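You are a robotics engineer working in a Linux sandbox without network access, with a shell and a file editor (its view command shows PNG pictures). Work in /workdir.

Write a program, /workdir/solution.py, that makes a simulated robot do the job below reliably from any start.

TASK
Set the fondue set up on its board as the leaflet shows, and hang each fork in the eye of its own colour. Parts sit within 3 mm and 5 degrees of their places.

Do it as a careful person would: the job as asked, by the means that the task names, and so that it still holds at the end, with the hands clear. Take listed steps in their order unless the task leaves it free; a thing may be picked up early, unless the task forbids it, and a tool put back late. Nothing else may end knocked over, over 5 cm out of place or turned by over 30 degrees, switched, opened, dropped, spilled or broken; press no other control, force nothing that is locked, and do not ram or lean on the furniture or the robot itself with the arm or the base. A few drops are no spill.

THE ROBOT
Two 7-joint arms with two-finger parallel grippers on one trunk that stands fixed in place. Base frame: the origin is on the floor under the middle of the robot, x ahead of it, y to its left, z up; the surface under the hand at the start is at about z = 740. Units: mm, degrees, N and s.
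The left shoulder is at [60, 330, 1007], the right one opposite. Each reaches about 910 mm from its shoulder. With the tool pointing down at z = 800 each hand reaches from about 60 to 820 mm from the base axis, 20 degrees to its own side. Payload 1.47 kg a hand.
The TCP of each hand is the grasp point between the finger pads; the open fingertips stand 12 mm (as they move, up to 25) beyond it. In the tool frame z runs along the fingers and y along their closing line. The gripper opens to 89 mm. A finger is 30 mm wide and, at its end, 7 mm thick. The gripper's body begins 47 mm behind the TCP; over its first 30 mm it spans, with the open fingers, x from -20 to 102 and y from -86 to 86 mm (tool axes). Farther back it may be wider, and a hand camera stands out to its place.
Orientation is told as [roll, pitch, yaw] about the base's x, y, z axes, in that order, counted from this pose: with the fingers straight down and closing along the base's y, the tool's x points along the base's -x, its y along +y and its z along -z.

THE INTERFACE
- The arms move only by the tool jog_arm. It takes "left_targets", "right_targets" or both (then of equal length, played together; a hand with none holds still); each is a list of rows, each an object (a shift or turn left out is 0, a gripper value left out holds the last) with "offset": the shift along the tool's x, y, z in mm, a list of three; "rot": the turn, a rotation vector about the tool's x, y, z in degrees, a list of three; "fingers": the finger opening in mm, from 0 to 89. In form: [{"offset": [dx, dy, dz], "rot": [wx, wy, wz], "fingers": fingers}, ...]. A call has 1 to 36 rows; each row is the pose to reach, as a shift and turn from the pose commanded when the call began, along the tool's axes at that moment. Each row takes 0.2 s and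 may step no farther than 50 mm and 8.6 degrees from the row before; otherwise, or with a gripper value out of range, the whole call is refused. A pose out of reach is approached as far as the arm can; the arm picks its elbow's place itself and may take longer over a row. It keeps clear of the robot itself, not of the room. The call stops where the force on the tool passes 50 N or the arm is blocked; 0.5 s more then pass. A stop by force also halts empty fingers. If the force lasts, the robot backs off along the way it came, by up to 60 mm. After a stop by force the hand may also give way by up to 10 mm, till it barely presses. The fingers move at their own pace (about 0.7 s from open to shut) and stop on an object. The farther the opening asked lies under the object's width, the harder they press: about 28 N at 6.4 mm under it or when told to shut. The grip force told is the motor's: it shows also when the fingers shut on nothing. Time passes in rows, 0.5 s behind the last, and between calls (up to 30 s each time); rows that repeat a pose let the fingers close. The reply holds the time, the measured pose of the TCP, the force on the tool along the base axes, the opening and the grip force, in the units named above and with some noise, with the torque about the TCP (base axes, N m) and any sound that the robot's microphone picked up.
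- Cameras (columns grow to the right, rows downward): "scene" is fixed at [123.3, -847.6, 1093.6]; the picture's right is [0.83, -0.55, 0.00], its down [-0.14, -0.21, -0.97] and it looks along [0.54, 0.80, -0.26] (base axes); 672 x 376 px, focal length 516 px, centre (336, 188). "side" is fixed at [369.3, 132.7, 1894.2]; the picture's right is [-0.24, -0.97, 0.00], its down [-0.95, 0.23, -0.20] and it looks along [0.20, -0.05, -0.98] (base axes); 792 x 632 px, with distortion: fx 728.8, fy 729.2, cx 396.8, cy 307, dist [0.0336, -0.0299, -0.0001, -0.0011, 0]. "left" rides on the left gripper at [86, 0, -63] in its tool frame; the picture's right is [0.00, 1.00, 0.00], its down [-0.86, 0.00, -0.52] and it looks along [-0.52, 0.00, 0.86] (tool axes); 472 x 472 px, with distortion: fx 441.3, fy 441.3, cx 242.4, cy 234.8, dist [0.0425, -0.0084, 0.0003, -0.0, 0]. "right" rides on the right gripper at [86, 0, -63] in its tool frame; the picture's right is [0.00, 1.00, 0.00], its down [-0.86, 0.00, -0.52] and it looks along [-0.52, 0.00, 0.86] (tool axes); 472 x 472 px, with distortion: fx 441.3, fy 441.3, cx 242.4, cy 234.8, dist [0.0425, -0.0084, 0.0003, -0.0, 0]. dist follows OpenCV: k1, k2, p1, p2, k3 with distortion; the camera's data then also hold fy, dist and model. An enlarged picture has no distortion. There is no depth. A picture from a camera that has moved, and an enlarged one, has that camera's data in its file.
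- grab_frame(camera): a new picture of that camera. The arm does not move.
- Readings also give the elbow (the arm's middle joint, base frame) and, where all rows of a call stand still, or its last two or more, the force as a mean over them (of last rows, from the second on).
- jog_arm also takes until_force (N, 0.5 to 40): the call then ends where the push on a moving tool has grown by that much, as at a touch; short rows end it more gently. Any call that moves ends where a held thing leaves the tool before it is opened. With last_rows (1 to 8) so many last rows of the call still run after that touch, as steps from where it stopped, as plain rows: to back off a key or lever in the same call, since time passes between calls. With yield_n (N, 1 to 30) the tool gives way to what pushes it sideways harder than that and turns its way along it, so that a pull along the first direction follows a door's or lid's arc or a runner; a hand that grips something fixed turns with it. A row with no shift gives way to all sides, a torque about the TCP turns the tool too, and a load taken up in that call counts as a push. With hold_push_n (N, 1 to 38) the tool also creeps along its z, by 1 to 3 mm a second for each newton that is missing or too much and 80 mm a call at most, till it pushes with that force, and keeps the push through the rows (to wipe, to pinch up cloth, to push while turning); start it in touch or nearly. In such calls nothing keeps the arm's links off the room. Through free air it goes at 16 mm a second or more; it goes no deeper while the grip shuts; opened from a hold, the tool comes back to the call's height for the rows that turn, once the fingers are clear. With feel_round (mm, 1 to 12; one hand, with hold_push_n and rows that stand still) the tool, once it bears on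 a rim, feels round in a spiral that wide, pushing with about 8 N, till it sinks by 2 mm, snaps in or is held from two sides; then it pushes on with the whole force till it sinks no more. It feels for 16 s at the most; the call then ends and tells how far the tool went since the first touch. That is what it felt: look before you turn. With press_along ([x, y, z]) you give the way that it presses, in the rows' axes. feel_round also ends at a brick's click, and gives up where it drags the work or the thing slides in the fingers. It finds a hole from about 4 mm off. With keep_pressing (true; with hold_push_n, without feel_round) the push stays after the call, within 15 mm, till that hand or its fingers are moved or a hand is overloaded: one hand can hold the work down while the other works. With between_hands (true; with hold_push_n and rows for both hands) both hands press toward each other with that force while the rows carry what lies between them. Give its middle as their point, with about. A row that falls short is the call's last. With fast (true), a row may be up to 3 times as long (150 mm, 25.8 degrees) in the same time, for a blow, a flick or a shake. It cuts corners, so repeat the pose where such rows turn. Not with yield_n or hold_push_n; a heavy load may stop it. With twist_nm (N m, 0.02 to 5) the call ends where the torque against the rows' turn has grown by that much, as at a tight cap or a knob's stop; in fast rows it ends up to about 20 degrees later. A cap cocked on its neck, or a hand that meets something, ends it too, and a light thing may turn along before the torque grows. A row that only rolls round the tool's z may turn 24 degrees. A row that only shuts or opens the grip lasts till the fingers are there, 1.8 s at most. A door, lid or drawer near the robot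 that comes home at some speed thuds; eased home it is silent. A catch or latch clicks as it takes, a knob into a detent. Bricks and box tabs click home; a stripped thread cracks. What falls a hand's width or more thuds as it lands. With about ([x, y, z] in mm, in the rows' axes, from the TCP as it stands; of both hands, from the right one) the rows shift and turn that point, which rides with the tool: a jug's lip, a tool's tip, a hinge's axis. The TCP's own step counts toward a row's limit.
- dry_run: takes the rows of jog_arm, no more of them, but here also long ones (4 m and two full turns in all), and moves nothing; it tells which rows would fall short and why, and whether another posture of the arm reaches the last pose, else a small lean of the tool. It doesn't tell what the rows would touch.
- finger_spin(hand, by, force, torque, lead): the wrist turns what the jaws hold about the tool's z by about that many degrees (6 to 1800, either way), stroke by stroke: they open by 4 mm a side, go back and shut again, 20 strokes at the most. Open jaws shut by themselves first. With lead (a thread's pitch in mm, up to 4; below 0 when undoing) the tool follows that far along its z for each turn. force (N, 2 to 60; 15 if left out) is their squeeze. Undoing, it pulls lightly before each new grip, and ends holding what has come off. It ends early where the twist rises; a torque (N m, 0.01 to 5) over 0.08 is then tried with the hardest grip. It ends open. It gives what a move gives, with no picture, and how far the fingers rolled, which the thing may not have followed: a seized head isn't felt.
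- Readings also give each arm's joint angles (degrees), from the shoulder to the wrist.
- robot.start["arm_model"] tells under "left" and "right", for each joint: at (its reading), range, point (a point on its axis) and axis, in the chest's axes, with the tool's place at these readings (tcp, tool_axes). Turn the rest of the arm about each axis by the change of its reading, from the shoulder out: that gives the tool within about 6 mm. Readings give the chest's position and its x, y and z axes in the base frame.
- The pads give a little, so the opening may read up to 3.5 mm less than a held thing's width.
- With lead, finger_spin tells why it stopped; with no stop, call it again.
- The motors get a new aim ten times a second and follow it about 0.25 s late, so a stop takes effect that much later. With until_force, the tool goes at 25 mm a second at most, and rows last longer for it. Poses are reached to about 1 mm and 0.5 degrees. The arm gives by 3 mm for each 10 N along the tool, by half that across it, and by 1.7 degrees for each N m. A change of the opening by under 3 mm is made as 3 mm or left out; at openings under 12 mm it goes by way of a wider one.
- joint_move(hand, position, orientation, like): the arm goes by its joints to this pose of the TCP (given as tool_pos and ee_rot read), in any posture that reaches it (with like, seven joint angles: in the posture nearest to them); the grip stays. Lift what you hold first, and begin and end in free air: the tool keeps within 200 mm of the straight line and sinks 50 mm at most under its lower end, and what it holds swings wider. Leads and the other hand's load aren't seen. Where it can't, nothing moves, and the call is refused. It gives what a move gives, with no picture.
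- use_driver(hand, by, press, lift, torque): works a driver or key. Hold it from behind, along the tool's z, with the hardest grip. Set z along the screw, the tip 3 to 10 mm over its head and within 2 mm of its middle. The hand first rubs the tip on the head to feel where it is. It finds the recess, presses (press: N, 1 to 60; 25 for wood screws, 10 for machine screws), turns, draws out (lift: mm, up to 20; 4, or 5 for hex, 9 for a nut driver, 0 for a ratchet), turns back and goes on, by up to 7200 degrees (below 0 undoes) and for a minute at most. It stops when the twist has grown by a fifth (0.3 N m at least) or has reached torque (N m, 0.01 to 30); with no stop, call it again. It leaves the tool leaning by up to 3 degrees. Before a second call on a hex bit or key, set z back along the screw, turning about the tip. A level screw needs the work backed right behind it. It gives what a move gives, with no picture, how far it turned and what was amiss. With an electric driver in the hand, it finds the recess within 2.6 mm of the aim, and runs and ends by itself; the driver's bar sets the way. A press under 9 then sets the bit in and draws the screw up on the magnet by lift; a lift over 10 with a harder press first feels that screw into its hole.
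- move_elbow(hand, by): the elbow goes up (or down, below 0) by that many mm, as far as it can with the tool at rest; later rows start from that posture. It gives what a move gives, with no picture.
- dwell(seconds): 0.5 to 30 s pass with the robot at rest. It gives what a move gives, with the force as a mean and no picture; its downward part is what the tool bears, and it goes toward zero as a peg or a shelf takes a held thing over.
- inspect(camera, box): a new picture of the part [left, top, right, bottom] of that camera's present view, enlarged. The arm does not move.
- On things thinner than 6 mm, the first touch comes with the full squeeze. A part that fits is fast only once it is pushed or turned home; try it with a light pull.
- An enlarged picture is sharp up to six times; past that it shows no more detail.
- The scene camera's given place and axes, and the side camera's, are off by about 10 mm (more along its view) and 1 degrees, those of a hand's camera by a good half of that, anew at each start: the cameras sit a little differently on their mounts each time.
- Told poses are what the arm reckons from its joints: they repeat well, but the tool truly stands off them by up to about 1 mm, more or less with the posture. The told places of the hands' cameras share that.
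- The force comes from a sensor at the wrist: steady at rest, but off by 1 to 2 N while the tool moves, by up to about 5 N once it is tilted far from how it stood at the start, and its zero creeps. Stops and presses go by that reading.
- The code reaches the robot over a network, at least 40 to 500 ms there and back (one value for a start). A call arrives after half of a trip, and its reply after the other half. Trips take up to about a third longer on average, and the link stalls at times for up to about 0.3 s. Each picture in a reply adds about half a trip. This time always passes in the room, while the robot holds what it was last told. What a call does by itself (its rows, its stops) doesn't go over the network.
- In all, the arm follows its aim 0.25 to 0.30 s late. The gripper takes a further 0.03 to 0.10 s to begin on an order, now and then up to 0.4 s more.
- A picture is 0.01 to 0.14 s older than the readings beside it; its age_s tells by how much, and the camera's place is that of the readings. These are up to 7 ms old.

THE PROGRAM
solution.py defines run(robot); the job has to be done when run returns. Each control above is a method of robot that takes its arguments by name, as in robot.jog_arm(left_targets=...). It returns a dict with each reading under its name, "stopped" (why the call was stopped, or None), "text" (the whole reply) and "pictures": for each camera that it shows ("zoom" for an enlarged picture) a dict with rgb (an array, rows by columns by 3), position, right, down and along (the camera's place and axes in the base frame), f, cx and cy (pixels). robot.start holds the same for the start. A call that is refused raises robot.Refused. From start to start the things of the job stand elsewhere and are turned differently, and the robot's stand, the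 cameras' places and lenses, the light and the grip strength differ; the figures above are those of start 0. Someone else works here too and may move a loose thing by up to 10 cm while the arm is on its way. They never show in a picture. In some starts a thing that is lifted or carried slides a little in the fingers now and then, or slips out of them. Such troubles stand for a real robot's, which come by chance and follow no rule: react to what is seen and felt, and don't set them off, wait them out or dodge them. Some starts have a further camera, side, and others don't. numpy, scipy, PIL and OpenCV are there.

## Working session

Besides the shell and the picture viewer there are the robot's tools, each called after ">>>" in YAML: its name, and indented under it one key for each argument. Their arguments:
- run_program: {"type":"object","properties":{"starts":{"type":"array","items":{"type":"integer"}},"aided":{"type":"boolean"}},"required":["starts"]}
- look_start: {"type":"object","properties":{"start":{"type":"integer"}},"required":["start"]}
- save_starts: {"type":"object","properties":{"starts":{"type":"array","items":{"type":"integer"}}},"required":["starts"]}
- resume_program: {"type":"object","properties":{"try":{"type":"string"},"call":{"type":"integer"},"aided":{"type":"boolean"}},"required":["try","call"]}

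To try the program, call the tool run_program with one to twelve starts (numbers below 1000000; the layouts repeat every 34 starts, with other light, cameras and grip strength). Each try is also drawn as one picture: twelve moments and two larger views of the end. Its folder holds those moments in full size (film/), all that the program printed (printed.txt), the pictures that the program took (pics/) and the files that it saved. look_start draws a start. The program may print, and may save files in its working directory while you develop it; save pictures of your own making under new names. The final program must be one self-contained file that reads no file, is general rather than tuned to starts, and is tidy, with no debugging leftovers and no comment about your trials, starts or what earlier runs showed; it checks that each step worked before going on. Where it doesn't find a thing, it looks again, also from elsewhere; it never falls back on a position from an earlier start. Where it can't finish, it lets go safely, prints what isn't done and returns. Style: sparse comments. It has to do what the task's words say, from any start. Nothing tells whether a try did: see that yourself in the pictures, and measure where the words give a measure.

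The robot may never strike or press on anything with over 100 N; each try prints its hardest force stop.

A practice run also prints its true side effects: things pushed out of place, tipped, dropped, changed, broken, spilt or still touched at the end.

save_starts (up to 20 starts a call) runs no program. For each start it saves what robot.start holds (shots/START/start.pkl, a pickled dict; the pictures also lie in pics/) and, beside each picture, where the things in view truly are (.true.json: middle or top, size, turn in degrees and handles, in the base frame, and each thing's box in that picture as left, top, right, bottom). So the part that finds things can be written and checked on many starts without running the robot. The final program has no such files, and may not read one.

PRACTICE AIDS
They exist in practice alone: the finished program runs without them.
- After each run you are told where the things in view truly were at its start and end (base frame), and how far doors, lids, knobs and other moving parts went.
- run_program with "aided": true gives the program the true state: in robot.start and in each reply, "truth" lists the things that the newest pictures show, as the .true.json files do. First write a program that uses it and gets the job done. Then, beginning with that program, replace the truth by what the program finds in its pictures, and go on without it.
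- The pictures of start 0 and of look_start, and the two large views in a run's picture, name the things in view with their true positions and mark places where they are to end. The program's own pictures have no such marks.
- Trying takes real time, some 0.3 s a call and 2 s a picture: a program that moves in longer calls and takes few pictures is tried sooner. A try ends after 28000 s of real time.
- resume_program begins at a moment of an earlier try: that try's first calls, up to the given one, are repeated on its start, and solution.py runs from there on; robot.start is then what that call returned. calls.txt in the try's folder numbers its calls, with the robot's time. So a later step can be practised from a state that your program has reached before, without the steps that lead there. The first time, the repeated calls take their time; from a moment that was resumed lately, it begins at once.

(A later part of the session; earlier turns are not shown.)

```bash
cd /workdir && cat src/c_vision.py
```

```text
# ---------------------------------------------------------------- vision

CAMERA = shift(86, 0, -63) @ turn("y", -31.11) @ turn("z", 90)
UNSEEN = 0.3  # the score of an edge point that a picture does not show


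def ramp(values, zero, one):
    return np.clip((values - zero) / (one - zero), 0, 1)


def sample(image, pixels, mode=cv2.INTER_LINEAR):
    flat = np.float32(pixels).reshape(-1, 2)
    padded = np.resize(flat, (-(-len(flat) // 512) * 512 or 512, 2)).reshape(-1, 512, 2)
    values = cv2.remap(image, padded, None, mode, borderMode=cv2.BORDER_REPLICATE)
    return values.reshape(-1, *image.shape[2:])[:len(flat)].reshape(*pixels.shape[:-1], *image.shape[2:])


def circle(radius, z, count, x=0.0, y=0.0):
    angles = 2 * np.pi * (np.arange(count) + 0.5) / count
    return np.c_[x + radius * np.cos(angles), y + radius * np.sin(angles), np.full(count, z)]


def segment(a, b, count):
    return np.array(a) + np.subtract(b, a) * ((np.arange(count) + 0.5) / count)[:, None]


@dataclass
class Shape:
    """What a thing looks like, in its own frame."""

    rims: list = field(default_factory=list)  # (radius, z, x, y) of circles about z
    lines: list = field(default_factory=list)  # (from, to)
    tubes: list = field(default_factory=list)  # (inner, outer, low, high, x, y) of solids that hide things
    walls: list = field(default_factory=list)  # (radius, low, high, x, y) of round walls seen in profile
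    paint: list = field(default_factory=list)  # (colour, points); the first patch is centred, and leads a search
    reach: float = 0.0  # how far out the features lie that show its turn; 0 if it is round
    period: float = 360.0
    contrast: float = 1.0  # the share of its edges that can be expected to show

    @cached_property
    def bare(self):
        """The same without the table round it."""
        return replace(self, paint=[patch for patch in self.paint if patch[0] != "table"])

    def joined(self, other, pose):
        """The edges of this shape with those of another that stands upright at the pose."""
        def at(middle):
            return apply(pose, [(*(middle or (0, 0)), 0)])[0, :2]

        up = pose[2, 3]
        return Shape(
            self.rims + [(radius, z + up, *at(middle)) for radius, z, *middle in other.rims],
            self.lines + [apply(pose, line) for line in other.lines],
            self.tubes + [(a, b, low + up, high + up, *at(middle)) for a, b, low, high, *middle in other.tubes],
            self.walls + [(radius, low + up, high + up, *at(middle)) for radius, low, high, *middle in other.walls],
            reach=self.reach)

    def hides(self, points, eye):
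        hidden = np.zeros(len(points), bool)
        rays = eye - points
        rise = np.where(np.abs(rays[:, 2]) < 1e-6, 1e-6, rays[:, 2])
        for inner, outer, low, high, *middle in self.tubes:
            ends = np.clip((np.array([[low + 0.3], [high - 0.3]]) - points[:, 2]) / rise, 0, 1)
            near, far = ends.min(0), ends.max(0)
            start, step = points[:, :2] - (middle or (0, 0)), rays[:, :2]
            closest = np.clip(-(start * step).sum(1) / ((step ** 2).sum(1) + 1e-9), near, far)
            radii = [length(start + step * share[:, None]) for share in (closest, near, far)]
            hidden |= (far > near) & (radii[0] < outer - 0.15) & (np.maximum(radii[1], radii[2]) > inner + 0.15)
        return hidden

    def outline(self, eye, spacing):
        """Points on the edges that are seen from the eye, and the edges' directions there."""
        lines, points, tangents = list(self.lines), [], []
        for radius, z, *middle in self.rims:
            count = int(np.clip(2 * np.pi * radius / spacing, 12, 120))
            points.append(circle(radius, z, count, *middle))
            tangents.append(np.cross((0, 0, 1), circle(1, 0, count)))
        for radius, low, high, *middle in self.walls:
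            towards = eye[:2] - (middle or (0, 0))
            if length(towards) > radius * 1.2:
                for side in (1, -1):
                    angle = np.arctan2(towards[1], towards[0]) + side * np.arccos(radius / length(towards))
                    x, y = np.add(middle or (0, 0), (radius * np.cos(angle), radius * np.sin(angle)))
                    lines.append(((x, y, low), (x, y, high)))
        for a, b in lines:
            way = np.subtract(b, a)
            seen = length(np.cross(way, unit(eye - a)))
            points.append(segment(a, b, int(np.clip(seen / spacing, 1, 30))))
            tangents.append(np.tile(unit(way), (len(points[-1]), 1)))
        points, tangents = np.vstack(points), np.vstack(tangents)
        visible = ~self.hides(points, eye)
        return points[visible], tangents[visible]


class View:
    """One picture of a hand's camera."""

    def __init__(self, picture, hand):
        axes = Rotation.from_matrix(np.transpose([picture[key] for key in ("right", "down", "along")]))
        self.hand, self.gap = hand, hand.gap
        self.tool = frame(hand.pose[:3, 3], axes.as_matrix() @ CAMERA[:3, :3].T)
        self.focus, self.centre = picture["f"], np.float32([picture["cx"], picture["cy"]]) - 0.5
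        self.distortion = picture.get("dist", (0, 0))[:2]
        self.rgb = np.float32(picture["rgb"]) / 255
        self.size = np.float32(self.rgb.shape[1::-1])
        self.lab = cv2.GaussianBlur(cv2.cvtColor(self.rgb, cv2.COLOR_RGB2Lab), (0, 0), 0.8)
        self.maps = {}

    @property
    def camera(self):
        return self.tool @ CAMERA @ self.hand.mount

    def pixels(self, points):
        """Pixels of points in the camera's frame."""
        flat = points[..., :2] / np.maximum(points[..., 2:], 1)
        square = np.minimum(flat[..., :1] ** 2 + flat[..., 1:] ** 2, 1)
        return flat * (self.focus * (1 + square * (self.distortion[0] + self.distortion[1] * square))) + self.centre

    def project(self, points):
        return self.pixels(apply(inverse(self.camera), points))

    def ground(self, pixels, z):
        rays = np.c_[(pixels - self.centre) / self.focus, np.ones(len(pixels))] @ self.camera[:3, :3].T
        return self.camera[:3, 3] + rays * (z - self.camera[2, 3]) / np.minimum(rays[:, 2:], -0.4)

    @property
    def middle(self):
        """The spot of the table in the middle of the picture."""
        return frame(self.ground(self.size[None] / 2, TABLE)[0])

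    def grain(self, pose):
        """Millimetres to a pixel at this pose."""
        return length(pose[:3, 3] - self.camera[:3, 3]) / self.focus

    @property
    def finger_depth(self):
        key = self.hand.mount.tobytes()
        if key not in self.maps:
            self.maps[key] = self.cast_fingers(CAMERA @ self.hand.mount)
        return self.maps[key]

    def cast_fingers(self, mount):
        grid = np.stack(np.meshgrid(*[np.arange(0, n, 2.0) for n in self.size]), -1)
        rays = np.dstack([(grid - self.centre) / self.focus, np.ones(grid.shape[:2])]) @ mount[:3, :3].T
        tip, half, depth = fingertip(self.gap), self.gap / 2, np.full(grid.shape[:2], 1e4, np.float32)
        for side, (thick, end) in itertools.product((1, -1), ((9, tip + 1), (15, tip - 12), (30, tip - 36))):
            corners = np.array([(-16, side * (half - 0.3), -50), (16.5, side * (half + thick), end)])
            hits = (corners[:, None, None] - mount[:3, 3]) / (rays + 1e-9)
            enter, leave = hits.min(0).max(-1), hits.max(0).min(-1)
            depth = np.where((enter < leave) & (enter < depth), np.float32(enter), depth)
        return cv2.erode(depth, np.ones((3, 3)))

    def shows(self, points, pixels):
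        inside = (np.minimum(pixels, self.size - 1 - pixels).min(-1) > 3) & (points[..., 2] > 20)
        return inside & (points[..., 2] < sample(self.finger_depth, pixels / 2, cv2.INTER_NEAREST) + 1)

    @cached_property
    def colours(self):
        rgb = cv2.GaussianBlur(self.rgb, (0, 0), 1) * self.hand.balance
        hue, purity, value = cv2.split(cv2.cvtColor(rgb, cv2.COLOR_RGB2HSV))
        value = value / np.percentile(value[:len(value) * 3 // 5], 60)

        def tint(middle, width, least, most=1.0):
            near = ramp(np.abs(wrap(hue - middle)), 1.4 * width, 0.8 * width) * ramp(value, 0.15, 0.3)
            return near * ramp(purity, least - 0.12, least + 0.05) * ramp(purity, most + 0.13, most)

        maps = {"red": tint(3, 12, 0.52), "yellow": tint(54, 10, 0.68), "green": tint(118, 24, 0.45),
                "blue": tint(216, 24, 0.3), "purple": tint(290, 35, 0.28), "wood": tint(28, 20, 0.33),
                "pale": tint(52, 15, 0.26, 0.55) * ramp(value, 0.5, 0.8), "table": tint(102, 32, 0.16, 0.4),
                "paper": ramp(purity, 0.3, 0.18) * ramp(value, 0.7, 0.95), "dark": ramp(value, 0.62, 0.42),
                "white": ramp(purity, 0.23, 0.16) * ramp(value, 0.85, 1.15)}
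        maps["paper"] *= 1 - maps["table"]
        return {name: np.uint8(255 * values) for name, values in maps.items()}

    def edge_field(self, blur):
        """Edge directions as doubled angles, weighed by contrast."""
        if blur not in self.maps:
            if blur:
                self.maps[blur] = cv2.GaussianBlur(self.edge_field(0), (0, 0), blur) * float(np.hypot(1, blur / 1.8))
            else:
                gx, gy = (cv2.Sobel(self.lab, -1, i, 1 - i, scale=1 / 8) for i in (1, 0))
                power = (gx * gx + gy * gy).sum(-1, keepdims=True) + 2.0 ** 2
                self.maps[0] = np.dstack([(gx * gx - gy * gy).sum(-1), 2 * (gx * gy).sum(-1)]) / power
        return self.maps[blur]

    def facing(self, shape, pose, spacing):
        """The shape's edge points that face this camera, in the shape's frame."""
        return shape.outline((inverse(pose) @ self.camera)[:3, 3], spacing * self.grain(pose))

    def outline(self, shape, pose, others=(), spacing=4.0):
        """The shape's edge points that this picture shows."""
        eye = self.camera[None, :3, 3]
        points, tangents = self.facing(shape, pose, spacing)
        seen = apply(inverse(self.camera) @ pose, points)
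        keep = self.shows(seen, self.pixels(seen))
        for other, place in others:
            keep &= ~other.hides(apply(inverse(place) @ pose, points), apply(inverse(place), eye)[0])
        return points[keep], tangents[keep], keep.sum() / max(len(keep), 1)

    def normals(self, relative, points, tangents):
        seen = apply(relative, points)
        pixels = self.pixels(seen)
        along = unit(self.pixels(seen + 0.2 * tangents @ np.swapaxes(relative[..., :3, :3], -1, -2)) - pixels)
        return seen, pixels, along[..., ::-1] * np.float32((-1, 1))

    def edge_score(self, poses, points, tangents, step=0.0):
        """For each pose: how well the points lie on edges of their own direction, within about the step."""
        if not len(points):
            return np.zeros(len(poses))
        seen, pixels, normal = self.normals(np.float32(inverse(self.camera) @ poses), points, tangents)
        values = sample(self.edge_field(round(0.5 * step / self.grain(poses[len(poses) // 2]))), pixels)
        x, y = normal[..., 0], normal[..., 1]
        agree = np.minimum(values[..., 0] * (x * x - y * y) + values[..., 1] * 2 * x * y, 1)
        return np.where(self.shows(seen, pixels), agree, UNSEEN).mean(-1)

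    def evidence(self, shape, pose, others=(), step=0.25, par=UNSEEN):
        """How many edge points bear out the pose, less those that gainsay it; what it hides counts nothing."""
        points, tangents, _ = self.outline(shape, pose, others)
        return len(points) * (self.edge_score(pose[None], points, tangents, step)[0] - par)

    def paint_scores(self, poses, paint):
        """For each pose and patch of paint: how many of its points have the colour, and how many are shown."""
        relative, hits, counts = np.float32(inverse(self.camera) @ poses), [], []
        for colour, points in paint:
            seen = np.float32(apply(relative, points))
            pixels = self.pixels(seen)
            shown = self.shows(seen, pixels)
            values = sample(self.colours[colour.split()[-1]], pixels) / np.float32(255)
            hits.append(((1 - values if colour.startswith("not") else values) * shown).mean(-1))
            counts.append(shown.mean(-1))
        return np.array(hits), np.array(counts)

    def edge_points(self, relative, points, tangents, window):
        """Where the nearest strong edges cross the points' normals: pixels, normals and weights."""
        _, pixels, normal = self.normals(relative, points, tangents)
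        steps = np.arange(-window - 1, window + 1.01, 0.5)
        profiles = sample(self.lab, pixels[:, None] + normal[:, None] * steps[:, None], cv2.INTER_CUBIC)
        slope, steps = length(profiles[:, 2:] - profiles[:, :-2]), steps[2:-2]
        before, here, after = slope[:, :-2], slope[:, 1:-1], slope[:, 2:]
        merit = np.sqrt(here) * ((here >= after) & (here > before)) * np.exp(-(steps / window) ** 2 * 1.5)
        pick = np.arange(len(points)), merit.argmax(1)
        bend = np.minimum(before[pick] - 2 * here[pick] + after[pick], -1e-6)
        moves = steps[pick[1]] + np.clip(0.25 * (before[pick] - after[pick]) / bend, -0.5, 0.5)
        return pixels + normal * moves[:, None], normal, (merit[pick] > 0) * ramp(here[pick], 1, 6)


def paint_score(views, poses, shape):
    hits, counts = np.sum([view.paint_scores(poses, shape.paint) for view in views], 0)
    return (hits / np.maximum(counts, 0.6)).mean(0)


def adjust(views, shape, arrange, spread, others=(), windows=(4, 2.5, 1.5)):
    """Fits numbers to the edges. arrange(numbers) gives the shape's pose and a correction of the camera."""
    numbers, spread = np.zeros(len(spread)), np.maximum(spread, 1e-4)
    for window in windows:
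        pose, correction = arrange(numbers)
        matches = []
        for view in views:
            points, tangents, _ = view.outline(shape, pose, others)
            if len(points):
                relative = inverse(view.camera @ correction) @ pose
                matches.append((view, points, *view.edge_points(relative, points, tangents, window)))
        if not matches:
            break

        def misses(trial):
            pose, correction = arrange(trial)
            return np.concatenate([((view.pixels(apply(inverse(view.camera @ correction) @ pose, points)) - goal)
                                    * normal).sum(1) for view, points, goal, normal, _ in matches])

        weights = np.concatenate([match[-1] for match in matches])
        for _ in range(4):
            miss = misses(numbers)
            slopes = np.transpose([misses(numbers + 0.01 * axis) - miss for axis in np.eye(len(spread))]) / 0.01
            trust = 0.2 * weights / (1 + (miss / (0.3 * window)) ** 2)
            normal_matrix = slopes.T @ (slopes * trust[:, None]) + np.diag(spread ** -2.0)
            numbers = numbers - np.linalg.solve(normal_matrix, slopes.T @ (trust * miss) + numbers / spread ** 2)
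    return numbers


@dataclass
class Sighting:
    pose: np.ndarray
    edges: float
    paint: float
    share: float

    @property
    def quality(self):
        return (self.edges + self.paint) / 2 * min(1, 0.4 + self.share)


def swings(pivot, pose, sixes):
    """The pose moved by each of the sixes, in the pivot's frame."""
    return pivot @ nudge(sixes) @ inverse(pivot) @ pose


def refine(views, shape, pose, spread, pivot, others=()):
    six = adjust(views, shape, lambda six: (swings(pivot, pose, six), np.eye(4)), spread, others)
    return swings(pivot, pose, six)


def judge(view, shape, pose, others=()):
    points, tangents, share = view.outline(shape, pose, others)
    edges = view.edge_score(pose[None], points, tangents)[0] / shape.contrast
    if not shape.paint:
        return Sighting(pose, edges, 1.0, share)
    hits, counts = view.paint_scores(pose[None], shape.paint)
    return Sighting(pose, edges, hits.sum() / max(counts.sum(), 0.5), share)


def track(view, shape, pose, span, spread, pivot=None, others=(), lever=None):
    """The best pose within the span of the given one, fitted as freely as the spread allows."""
    pivot = shift(*pose[:3, 3]) if pivot is None else pivot
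    span = np.array(span, float)
    scale = np.r_[1, 1, 1, np.full(3, np.radians(1) * (lever or shape.reach or 1))]
    step = max(1.2 * view.grain(pose), (np.prod((2 * span * scale)[span > 0]) / 2500) ** (1 / max(1, (span > 0).sum())))
    while span.any():
        points, tangents, _ = view.outline(shape, pose, others)
        thin = max(1, len(points) // 90)
        counts = np.ceil(span * scale / step).astype(int)
        sixes = np.array(list(itertools.product(*[np.linspace(-s, s, 2 * n + 1) for s, n in zip(span, counts)])))
        poses = swings(pivot, pose, sixes)
        scores = view.edge_score(poses, points[::thin], tangents[::thin], step)
        if shape.paint:
            scores = scores + 0.5 * paint_score([view], poses, shape)
        pose = poses[(scores - 0.03 * length(sixes / np.maximum(span, 1e-6))).argmax()]
        span, step = (span > 0) * 1.5 * step / scale * (step > 2.5 * view.grain(pose)), step / 3
    return judge(view, shape, refine([view], shape, pose, spread, pivot, others), others)


def level(shape, distance, angle, rise=0.0):
    return np.array([distance, distance, rise, 0, 0, angle if shape.reach else 0])


def search(view, shape, rest, count, taken=()):
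    """Sightings of the shape anywhere outside the taken prisms; rest is how it would lie at x = y = 0."""
    height = apply(rest, shape.paint[0][1])[:, 2].mean()
    corners = view.ground(np.array([(0, 0), (0, 1), (1, 0), (1, 1)]) * view.size, height)[:, :2]
    low, high = corners.min(0), corners.max(0)
    step = max(2.0, np.sqrt(np.prod(high - low)) / 170)
    grid = np.stack(np.meshgrid(*[np.arange(a, b, step) for a, b in zip(low, high)]), -1).reshape(-1, 2)
    grid = grid[room_gaps(np.c_[grid, np.full(len(grid), rest[2, 3] + 5)], 0, taken) > 3]
    places = np.tile(np.eye(4), (len(grid), 1, 1))
    places[:, :2, 3] = grid
    places = places[view.paint_scores(places @ rest, shape.paint[:1])[0][0] > 0.3]
    if not len(places):
        return []
    places = places[::len(places) // 6000 + 1]
    turns = np.array([turn("z", yaw) @ rest for yaw in np.arange(0, shape.period if shape.reach else 1, 12)])
    poses = (places[:, None] @ turns).reshape(-1, 4, 4)
    scores = np.concatenate([paint_score([view], poses[i:i + 8000], shape) for i in range(0, len(poses), 8000)])
    best = np.argsort(-scores)[:4000]
    points, tangents = shape.outline(apply(inverse(rest), [(0, 0, TABLE + 2000)])[0], 3.0)
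    thin = max(1, len(points) // 60)
    poses = poses[best]
    scores = scores[best] + 0.7 * view.edge_score(poses, points[::thin], tangents[::thin], step)
    sightings = []
    while len(sightings) < count and scores.max() > 0.5:
        pose = poses[scores.argmax()]
        sightings.append(track(view, shape, pose, level(shape, 6, 8), level(shape, 5, 5)))
        alike = np.abs(poses[:, :3, :3] - pose[:3, :3]).max((1, 2)) < 0.7
        scores[(length(poses[:, :2, 3] - pose[:2, 3]) < 18) & alike] = 0
    return sightings


def locate(views, shape, pose, centre, rise, others):
    """Fits a pose to views from several sides, free in all ways; rise is how far up the first view's ray it may be."""
    random, pivot = np.random.default_rng(0), shift(z=centre)
    ray = (views[0].camera - pose @ pivot)[:3, 3]
    poses = np.tile(pose, (9000, 1, 1))
    poses[:, :3, 3] += np.outer(rise * (random.exponential(size=len(poses)) - 0.3), ray / ray[2])
    for step, swing in ((7, 24), (5, 12), (3, 6), (1.5, 3)):
        sixes = random.normal(size=(len(poses), 6)) * np.repeat((step, swing), 3) * random.random((len(poses), 1))
        poses = poses @ pivot @ nudge(sixes) @ inverse(pivot)
        scores = 0.7 * paint_score(views, poses, shape) - np.maximum(0, TABLE + 3 - (poses @ pivot)[:, 2, 3]) / 20
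        for view in views:
            points, tangents = view.facing(shape, pose, 5)
            thin = max(1, len(points) // 45)
            scores += view.edge_score(poses, points[::thin], tangents[::thin], step) / len(views)
        poses = np.repeat(poses[np.argsort(-scores)[:20]], 150, 0)
        pose = poses[0]
    return refine(views, shape, pose, (3, 3, 3, 3, 3, 3), pose @ pivot, others)


def agreement(views, shape, pose, others=()):
    """How well all the pictures together bear out the shape at this pose."""
    outlines = [(view, *view.outline(shape, pose, others)) for view in views]
    shown = [(view.edge_score(pose[None], points, tangents, 3)[0], len(points), share)
             for view, points, tangents, share in outlines if share > 0.3]
    if not shown:
        return Sighting(pose, 0.0, 0.0, 0.0)
    edges, weights, shares = np.transpose(shown)
    paint = paint_score(views, pose[None], shape)[0]
    return Sighting(pose, np.average(edges, weights=weights) / shape.contrast, paint, shares.sum())


def best_painted(views, shape, poses):
    scores = np.concatenate([paint_score(views, poses[i:i + 8000], shape) for i in range(0, len(poses), 8000)])
    return poses[scores.argmax()], scores.max()


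def viewpoint(target, attitude, distance):
    """The pose of a tool with this attitude that has the target in plain view of its camera."""
    return frame(target, attitude[:3, :3]) @ frame(-apply(CAMERA, [(0, -0.1 * distance, distance)])[0])


def white_balance(view):
    """Gains that give the table, which fills most of the view, its usual green."""
    middle = np.median(view.rgb[:280].reshape(-1, 3), 0)
    return np.float32(np.clip(np.array([0.86, 1, 0.72]) * middle[1] / middle, 0.8, 1.25))


def table_edge(views):
    """The x of the nearest line that lies mostly on the table."""
    lines = np.array([shift(x, 0, TABLE) for x in range(200, 480, 4)])
    paint = [("table", segment((0, -500, 0), (0, 500, 0), 50))]
    hits, counts = np.sum([view.paint_scores(lines, paint) for view in views], 0)[:, 0]
    return lines[np.argmax(hits > 0.5 * counts + 0.05), 0, 3]


def calibrate(views, shape, poses, guess):
    """The correction of the camera's mount and the shape's pose that agree with all views; also the misfit."""
    spread = np.array([8, 8, 8, 0.8, 0.8, 0.8, 20, 20, 3])
    points = [view.outline(shape, pose, spacing=12)[0] for view, pose in zip(views, poses)]
    goals = [view.project(apply(pose, own)) for view, pose, own in zip(views, poses, points)]

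    def arrange(numbers):
        return guess @ standing(numbers[6], numbers[7], 0, numbers[8]), nudge(numbers[:6])

    def misses(numbers):
        pose, correction = arrange(numbers)
        return np.concatenate([view.pixels(apply(inverse(view.camera @ correction) @ pose, own)) - goal
                               for view, own, goal in zip(views, points, goals)]).ravel()

    rough = least_squares(lambda x: np.r_[0.1 * misses(x), x / spread], np.zeros(9), diff_step=1e-3).x
    fine = adjust(views, shape, lambda x: arrange(rough + x), spread, windows=(4, 3, 2, 1.5, 1.5))
    return (*arrange(rough + fine), np.sqrt(np.mean(misses(rough) ** 2)))
```

```bash
cd /workdir && cat src/d_shapes.py src/e_things.py
```

```text
# ---------------------------------------------------------------- the set

def spot(angle, radius, x=0.0):
    return x + radius * np.cos(np.radians(angle)), radius * np.sin(np.radians(angle))


def discs(z, *radii, count=8, at=(0, 0)):
    return np.vstack([circle(radius, z, count, *at) for radius in radii])


def polygon(corners):
    return list(zip(corners, np.roll(corners, 1, 0)))


# The board's frame lies on the table under the fork tree; x points away from the stove, y to the back.
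STOVE_X = -162.0
BOARD_TOP = 20.0
SOCKETS = [spot(angle, 62, STOVE_X) for angle in (90, 210, 330)]
EYES = {colour: spot(60 * i, 36) for i, colour in enumerate(("red", "yellow", "green", "blue", "white", "purple"))}
EYE_TOP = 145.0
LUGS = [spot(angle, 62) for angle in (90, 210, 330)]
RACK = 21.0  # the height of the forks' axes as they are laid out

BOARD = Shape(
    rims=[(34.3, 25, STOVE_X, 0), (30, 26, STOVE_X, 0)]
    + [(radius, 38, *at) for at in SOCKETS for radius in (11, 7.3)]
    + [(radius, EYE_TOP, *at) for at in EYES.values() for radius in (11.1, 5.2)],
    lines=polygon([(55, 85, 19), (55, -85, 19), (-255, -85, 19), (-255, 85, 19)]),
    tubes=[(0, 11, 20, 38, *at) for at in SOCKETS] + [(0, 11, 131, EYE_TOP, *at) for at in EYES.values()]
    + [(0, 26, 133, 143), (0, 6, 20, 133)],
    paint=[("dark", discs(EYE_TOP, 6, count=5))]
    + [(colour, discs(EYE_TOP, 8, count=5, at=at)) for colour, at in EYES.items()],
    reach=60)
BOARD_EDGES = replace(BOARD, paint=[])
BOWL = Shape(
    rims=[(29, 26), (26, 26), (29, 1)], tubes=[(25, 29, 0, 26), (0, 29, 0, 3)], walls=[(29, 1, 25)],
    paint=[("not table", discs(24, 6, 24)), ("wood", discs(24, 8, 20)), ("table", discs(8, 38, count=12))])
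TIN = Shape(
    rims=[(23.5, 32), (20.4, 32), (23.5, 1)], tubes=[(0, 23.5, 0, 32)], walls=[(23.5, 1, 31)],
    paint=[("not table", discs(31, 6, 18)), ("blue", discs(28, 4, 12)), ("table", discs(10, 34, count=12))])
COVER = Shape(
    rims=[(28, 14), (13.7, 14), (29, 0.2)], tubes=[(13, 28.6, 0, 14)], walls=[(29, 1, 13)],
    paint=[("not table", discs(14, 17, 26)), ("wood", discs(14, 16.5, 26)), ("not wood", discs(7, 4)),
           ("table", discs(5, 37, count=12))])
SNUFFER = Shape(
    rims=[(18.2, 9), (18.9, 6), (6.1, 24), (7.9, 22), (12, 1.4)], walls=[(7.9, 10, 22), (12, 1.5, 5.5)],
    tubes=[(0, 18.7, 5.8, 8.8), (0, 7.8, 8, 22.3), (0, 11.9, 1.3, 6.5)],
    paint=[("dark", discs(20, 2, 6)), ("not table", discs(8, 14)), ("table", discs(3, 27, count=12))])
LEG = Shape(
    rims=[(2.5, 80), (4, 78.3), (4, 70), (5.8, 70), (5.9, 1.2)], tubes=[(0, 5.8, 0, 70), (0, 3.9, 70, 78.3)],
    walls=[(5.9, 3, 69), (4, 71, 78)], paint=[("dark", np.vstack([discs(z, 4.7) for z in (15, 40, 66)]))])
LEG_LYING = replace(LEG, reach=60, paint=[
    ("dark", segment((0, 0, 30), (0, 0, 40), 3)), ("dark", segment((0, 0, 0), (0, 0, 68), 8)),
    ("not dark", np.vstack([segment((0, y, -10), (0, y, 80), 5) for y in (14, -14)] + [(0, 0, -9), (0, 0, 86)]))])
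PIN = Shape(rims=[(2.5, 80)], walls=[(4, 71, 78)])
LEG_IN_BLOCK = Shape(
    rims=[(4, 78.3), (5.8, 70), (6.1, 20)], tubes=LEG.tubes, walls=[(5.9, 22, 69)],
    paint=[("dark", discs(45, 3)), ("dark", discs(27, 3)), ("not dark", discs(80, 1, count=4)),
           ("not dark", discs(45, 13, count=12)), ("pale", discs(21, 15, count=12))])
RING = Shape(
    rims=[(54, 8), (54, 0), (43.9, 8), (40.5, 4), (40.5, 0)]
    + [(radius, z, *at) for at in LUGS for radius in (11.5, 4.9) for z in (0, 8)],
    tubes=[(44, 53.8, 0, 8.4), (40.7, 53.8, -0.4, 4.2)] + [(5.1, 11.3, -0.4, 8.4, *at) for at in LUGS],
    paint=[("dark", discs(8, 48, count=16)), ("dark", np.vstack([discs(8, 8, count=5, at=at) for at in LUGS])),
           ("not dark", discs(6, 30, 64, count=12))],
    reach=62, period=120)
SLAT = Shape(paint=[(colour, np.vstack([segment((-34, y, 0), (34, y, 0), 8) for y in (side, -side)]))
                    for colour, side in (("pale", 13), ("not pale", 23))])
POT = Shape(
    rims=[(66.1, 66), (62.3, 68.5), (60, 19)], tubes=[(0, 59.3, 21, 66), (0, 65, 62, 66)]
    + [(0, 9.4 + (x - 70) / 28, 49, 67, x, 0) for x in range(70, 120, 6)],
    lines=[((70, side * 9.5, 58), (124, side * 11.5, 58)) for side in (1, -1)],
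    paint=[("not table", discs(66, 25, 56)), ("table", discs(40, 88, count=12)),
           ("red", np.vstack([segment((75, y, 62), (120, y, 62), 5) for y in (5, -5)]))],
    reach=100)
GUARD = Shape(
    rims=[(68.1, 11.2), (39.5, 26), (36, 26)], tubes=[(36.3, 39.3, 10, 26), (36.3, 67.8, 10, 12)],
    paint=[("not table", discs(12, 46, 62)), ("table", discs(2, 78, count=12)), ("not wood", discs(12, 54))])


def octagon(width, z):
    return circle(width / 2 / np.cos(np.pi / 8), z, 8)


# A fork's frame lies in the middle of its handle; z points to the handle's end, the tines stand apart along y.
FORK_END = Shape(lines=polygon(octagon(11, 35)) + polygon(octagon(13, 34)))
FORK_BODY = Shape(
    lines=polygon(octagon(13, -34)) + list(zip(octagon(13, 34), octagon(13, -34)))
    + [((0, side * 3.3, -129), (0, side * 3, -150)) for side in (1, -1)],
    tubes=[(0, 6.6, -34, 34.3), (0, 7.4, 33.4, 35)], walls=[(1.8, -124, -35)])


def fork_shape(colour):
    return Shape(
        lines=FORK_END.lines + FORK_BODY.lines, tubes=FORK_BODY.tubes[:1], walls=FORK_BODY.walls,
        paint=[(colour, segment((0, 0, -7), (0, 0, 7), 3)), (colour, segment((0, 0, -34), (0, 0, 34), 6)),
               (f"not {colour}", np.vstack([segment((0, y, -36), (0, y, 36), 4) for y in (14, -14)]))],
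        reach=70)


# The rack under one fork, as (ends, radius, height): its plate, the bar under the handle, the comb.
RACK_PARTS = [([(0, 0, 10), (0, 0, -90)], 22, 6), ([(0, 8, 1), (0, -8, 1)], 16, 14.5), ([(0, 16, -93), (0, -16, -93)], 6, 23)]
SHAFT = Shape(walls=[(1.8, -110, -37)])
LEAFLET_LEAN = np.tan(np.radians(30))
LEAFLET = Shape(paint=[
    ("table", segment((-14, -200, 0), (-14, 200, 0), 16)),
    ("paper", segment((5, -205, 7), (5, 205, 7), 16)),
    ("paper", np.vstack([segment((0, y, 0), (100 * LEAFLET_LEAN, y, 100), 5) for y in (204, -204)])),
    ("table", np.vstack([segment((-10, y, 0), (30, y, 0), 4) for y in (235, -235)]))])


# ---------------------------------------------------------------- grips and things

LYING = turn("y", -90)


@dataclass(eq=False)
class Grip:
    cost: float
    pose: np.ndarray  # of the tool, in the thing's frame
    width: float  # between the pads
    opening: float  # that clears the thing

    def clears(self, pose):
        """Whether the fingers are above the table when the thing has this pose."""
        tips = [(x, 0, fingertip(self.width)) for x in (15, -15)]
        return apply(pose @ self.pose, tips)[:, 2].min() > TABLE + 0.6


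def pinch(bearing, tilt, low, top, width):
    """The tool's pose across a part's z axis; the pads bear on it between the heights low and top."""
    angle = np.radians(tilt)
    back = np.clip(0.4 * (top - low) / np.tan(max(angle, 0.01)), 7, 15 * np.cos(angle))
    return turn("z", bearing) @ shift(-back, 0, low) @ pointing(0, tilt) @ shift(15, 0, -fingertip(width))


def round_grips(low, top, width, opening, tilts):
    return [Grip(0.35 * tilt, pinch(bearing, tilt, low, top, width), width, opening)
            for bearing in range(-180, 180, 15) for tilt in tilts]


def ring_grips():
    depths = [(0, -9, 0), (4, -9, 12), (9, -9, 24), (8, 0.8, 0)]
    return [Grip(cost, turn("z", lug + angle) @ shift(46.2) @ pinch(bearing, tilt, low, 7, 15), 14.5, 27)
            for lug in (90, 210, 330) for angle in (45, 60, 75) for bearing in (90, -90) for cost, low, tilt in depths]


def pot_grips():
    rim = shift(63.5, 0, 68) @ turn("y", 10)
    return [Grip(0.45 * abs(tilt - 12) + 0.03 * abs(angle - 180) + 8 * (-100 < wrap(angle) * np.sign(bearing) < 0),
                 turn("z", angle) @ rim @ pinch(bearing, tilt, -24 - tilt / 5, 0, 6), 7.5, 26)
            for angle in range(45, 316, 15) for bearing in (90, -90) for tilt in (0, 15, 30)]


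def end_grips(height, width, opening, depths, tilts):
    """Grips on a rod that lies with its x axis up; the camera looks along it, past its upper end."""
    return [Grip(abs(tilt - tilts[0]) + 2 * (depths[0] - depth),
                 shift(-depth, 0, height) @ pointing(180, tilt) @ shift(-15, 0, -fingertip(width)), width, opening)
            for tilt in tilts for depth in depths]


def cross_grips(heights, width, opening, depths):
    """Grips from above on a lying rod."""
    return [Grip(0.3 * tilt + 3 * i + 2 * (depths[0] - depth),
                 shift(z=height) @ inverse(LYING) @ pinch(bearing, tilt, -depth, 6, width), width, opening)
            for i, height in enumerate(heights) for depth in depths for bearing in (0, 180) for tilt in (0, 15, 30, 45)]


def lengthwise_grips():
    """Grips on the two ends of a lying leg, for when it has rolled against something or out of easy reach."""
    rises = [(tilt, back, back * np.tan(np.radians(tilt))) for tilt in (0, 8, 14, 20, 28, 38, 50, 58)
             for back in range(0, 28, 3) if back < 30 * np.cos(np.radians(tilt)) - 1]
    return [Grip(6 + 0.1 * tilt + 0.6 * rise ** 2 + 0.3 * abs(back - 15) * (tilt < 10) + 8 * (back == 0),
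                 shift(z=40) @ inverse(LYING) @ turn("z", side) @ shift(-back, 0, -5) @ pointing(0, tilt)
                 @ shift(15, 0, -fingertip(80)), 80, 89)
            for side in (90, -90) for tilt, back, rise in rises if rise < 6.2]


def waist_grips(height, width):
    """Grips on a round part that lies over; they close on its level diameter, about which it is then righted."""
    return [Grip(0.4 * abs(aside) + 1.5 * (8 - depth),
                 shift(z=height) @ pointing(bearing, tilt) @ shift(aside, 0, depth - fingertip(width)), width, width + 16)
            for bearing in (0, 180) for tilt in range(-180, 180, 10) for depth in (8, 4) for aside in (0, 9, -9)]


def rests(shape, height=0.0, pose=np.eye(4)):
    """(pose at x = y = 0, looks) on the table and on the board."""
    return [(shift(z=TABLE + height) @ pose, shape), (shift(z=TABLE + BOARD_TOP + height) @ pose, shape.bare)]


def tipped_rests(shape, colour, radius, centre, heights):
    """The rests of a round part that lies over, from its centre's height at each lean. Its sides mirror the table."""
    found = []
    for lean, height in heights.items():
        pose = turn("y", -lean) @ shift(z=-centre)
        inner, outer = (apply(inverse(pose), discs(0, r, count=12)) for r in (0.5 * radius, 1.3 * radius + 8))
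        paint = [("not table", inner), (colour, inner), ("table", outer)]
        found += rests(replace(shape, paint=paint, reach=radius * (lean < 180), contrast=0.62), height, pose)
    return found


@dataclass
class Rod:
    """What more there is to a long thing, which is stood up in the hand if it lies."""

    tail: Shape  # tells one end from the other
    end_grips: list


@dataclass(eq=False)
class Kind:
    shape: Shape
    radius: float
    extent: tuple  # along its z axis
    centre: float  # the height on its axis about which it is sought
    engage: float  # how deep it goes into its place
    grips: list  # while it stands
    rests: list  # the ways in which it may lie; the first is how it is laid out
    lying_grips: list = ()  # families of grips in which it can be moved while it lies over
    weight: float = 0.5
    period: float = 0.0  # the turn that brings it into the same place again; 0 if any will do
    sure: float = 0.67  # edges that agree as well as this are its own
    rod: Rod = None

    @property
    def hangs(self):
        return self.extent[0] < 0

    @property
    def sweep(self):
        return 126 if self.shape is POT else self.radius

    def depth(self, pose):
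        """How far it reaches below its origin."""
        return self.radius * np.sin(np.radians(lean_of(pose))) - min(np.multiply(self.extent, pose[2, 2]))

    def unrolled(self, pose):
        """The pose in the turn about its own axis that the grips reckon with, if that turn does not show."""
        if self.period or lean_of(pose) < 8:
            return pose
        return unrolled(pose) if lean_of(pose) < 172 else pose @ turn("z", yaw_of(pose))

    def middle(self, pose):
        return apply(pose, [(30 * (self.shape is POT), 0, self.centre)])[0]

    def viewpoint(self, pose, tool):
        view = viewpoint(self.middle(pose), tool, 200 + self.sweep * 0.8)
        return at_height(view, max(view[2, 3], TABLE + 170, tool[2, 3] + 60))

    def axis(self, pose, count):
        return apply(pose, np.outer(np.linspace(*self.extent, count), (0, 0, 1)))

    def prisms(self, pose, lower=0.0):
        a, b = self.axis(pose, 2)
        top = max(a[2], b[2]) + self.radius * np.sin(np.radians(lean_of(pose))) - lower
        prisms = [rod(a, b, self.radius, top)]
        if self.shape is POT:
            prisms.append(rod(*apply(pose, [(75, 0, 58), (115, 0, 58)]), 12, top + lower))
        return prisms


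@dataclass(eq=False)
class Thing:
    name: str
    kind: Kind
    place: np.ndarray  # in the board's frame
    pose: np.ndarray = None  # while it is loose and in sight
    looks: Shape = None  # as it lies there
    sits: np.ndarray = None  # in the board's frame, once it is in place
    holder: list = field(default_factory=list)
    misses: list = field(default_factory=list)  # (hand, grip) of the tries that did not get hold of it
    placings: int = 0


def fondue_set(board):
    """The things in the leaflet's order; of like things, the far ones come first."""
    def far_first(at):
        return -apply(board, [(*at, 0)])[0, :2] @ (1, 0.5)

    def stove(z, yaw=0):
        return standing(STOVE_X, 0, z, yaw)

    def fork(shape):
        ends = end_grips(29.5, 12.5, 22, (10.8, 8, 5.3, 4), (60, 64, 56, 68, 52))
        grips = [replace(grip, pose=turn("z", yaw) @ grip.pose) for yaw in range(0, 360, 15) for grip in ends[::4]]
        return Kind(shape, 6.5, (-150, 35), 0, 115, grips, rests(shape, RACK, LYING)[:1] + rests(shape, 6.5, LYING),
                    [cross_grips((-15, -28, 5, 22), 12.5, 22, (8, 5.3, 4))], sure=0.6, rod=Rod(SHAFT, ends))

    bowl = Kind(BOWL, 29, (0, 26), 18, 6, round_grips(9, 25, 57.5, 74, (0, 12, 24, 36)),
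                rests(BOWL) + tipped_rests(BOWL, "wood", 29, 18, {90: 29, 180: 8}), [waist_grips(13, 57.5)])
    tin = Kind(TIN, 23.5, (0, 32), 22, 23, round_grips(24.5, 31.5, 46.5, 62, (0, 10, 20, 30)),
               rests(TIN) + tipped_rests(TIN, "not wood", 23.5, 22, {90: 23.5, 180: 10}), [waist_grips(16, 46.5)])
    cover = Kind(COVER, 29, (0, 14), 10, 10, round_grips(2.5, 13, 57.5, 74, (0, 12, 24, 33)),
                 rests(COVER) + tipped_rests(COVER, "wood", 29, 10, {90: 29, 180: 4}), [waist_grips(5.5, 57.5)])
    snuffer = Kind(SNUFFER, 19, (0, 24), 11, 6, round_grips(12, 23, 15.5, 32, (0, 12, 24, 36, 46)),
                   rests(SNUFFER) + tipped_rests(SNUFFER, "not wood", 19, 11, {129: 13.1, 180: 13}),
                   [waist_grips(7.5, 37.5)])
    leg = Kind(LEG, 6, (0, 80), 35, 18, round_grips(46, 70, 11.5, 28, (12, 24, 36, 48, 57)),
               rests(LEG_IN_BLOCK, 5)[:1] + rests(LEG_LYING, 6, LYING @ shift(z=-35)) + rests(LEG),
               [cross_grips((35, 20, 55), 11.5, 28, (4.8, 3.5)), lengthwise_grips()],
               sure=0.48, rod=Rod(PIN, end_grips(62, 11.5, 28, (4.8, 3.5), (52, 48, 56, 60, 44))))
    ring = Kind(RING, 74, (0, 8), 6, 10, ring_grips(), rests(RING, 12)[:1] + rests(RING), weight=1, period=120,
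                sure=0.58)
    pot = Kind(POT, 66, (0, 69), 48, 10, pot_grips(), rests(POT), weight=4.5, period=360)
    guard = Kind(GUARD, 68, (0, 26), 18, 10, round_grips(13.5, 25, 78.5, 89, (0, 10, 20, 30)), rests(GUARD), weight=1)
    forks = {colour: fork(fork_shape(colour)) for colour in EYES}
    return [Thing("burner bowl", bowl, stove(20)), Thing("fuel tin", tin, stove(24)),
            Thing("burner cover", cover, stove(46)), Thing("snuffer", snuffer, stove(54)),
            *[Thing(f"leg {i + 1}", leg, shift(*at, 20)) for i, at in enumerate(sorted(SOCKETS, key=far_first))],
            Thing("stove ring", ring, stove(90)), Thing("pot", pot, stove(90, -90)),
            Thing("splash guard", guard, stove(149)),
            *[Thing(f"{colour} fork", forks[colour], shift(*EYES[colour], EYE_TOP + 35))
              for colour in sorted(EYES, key=lambda colour: far_first(EYES[colour]))]]
```

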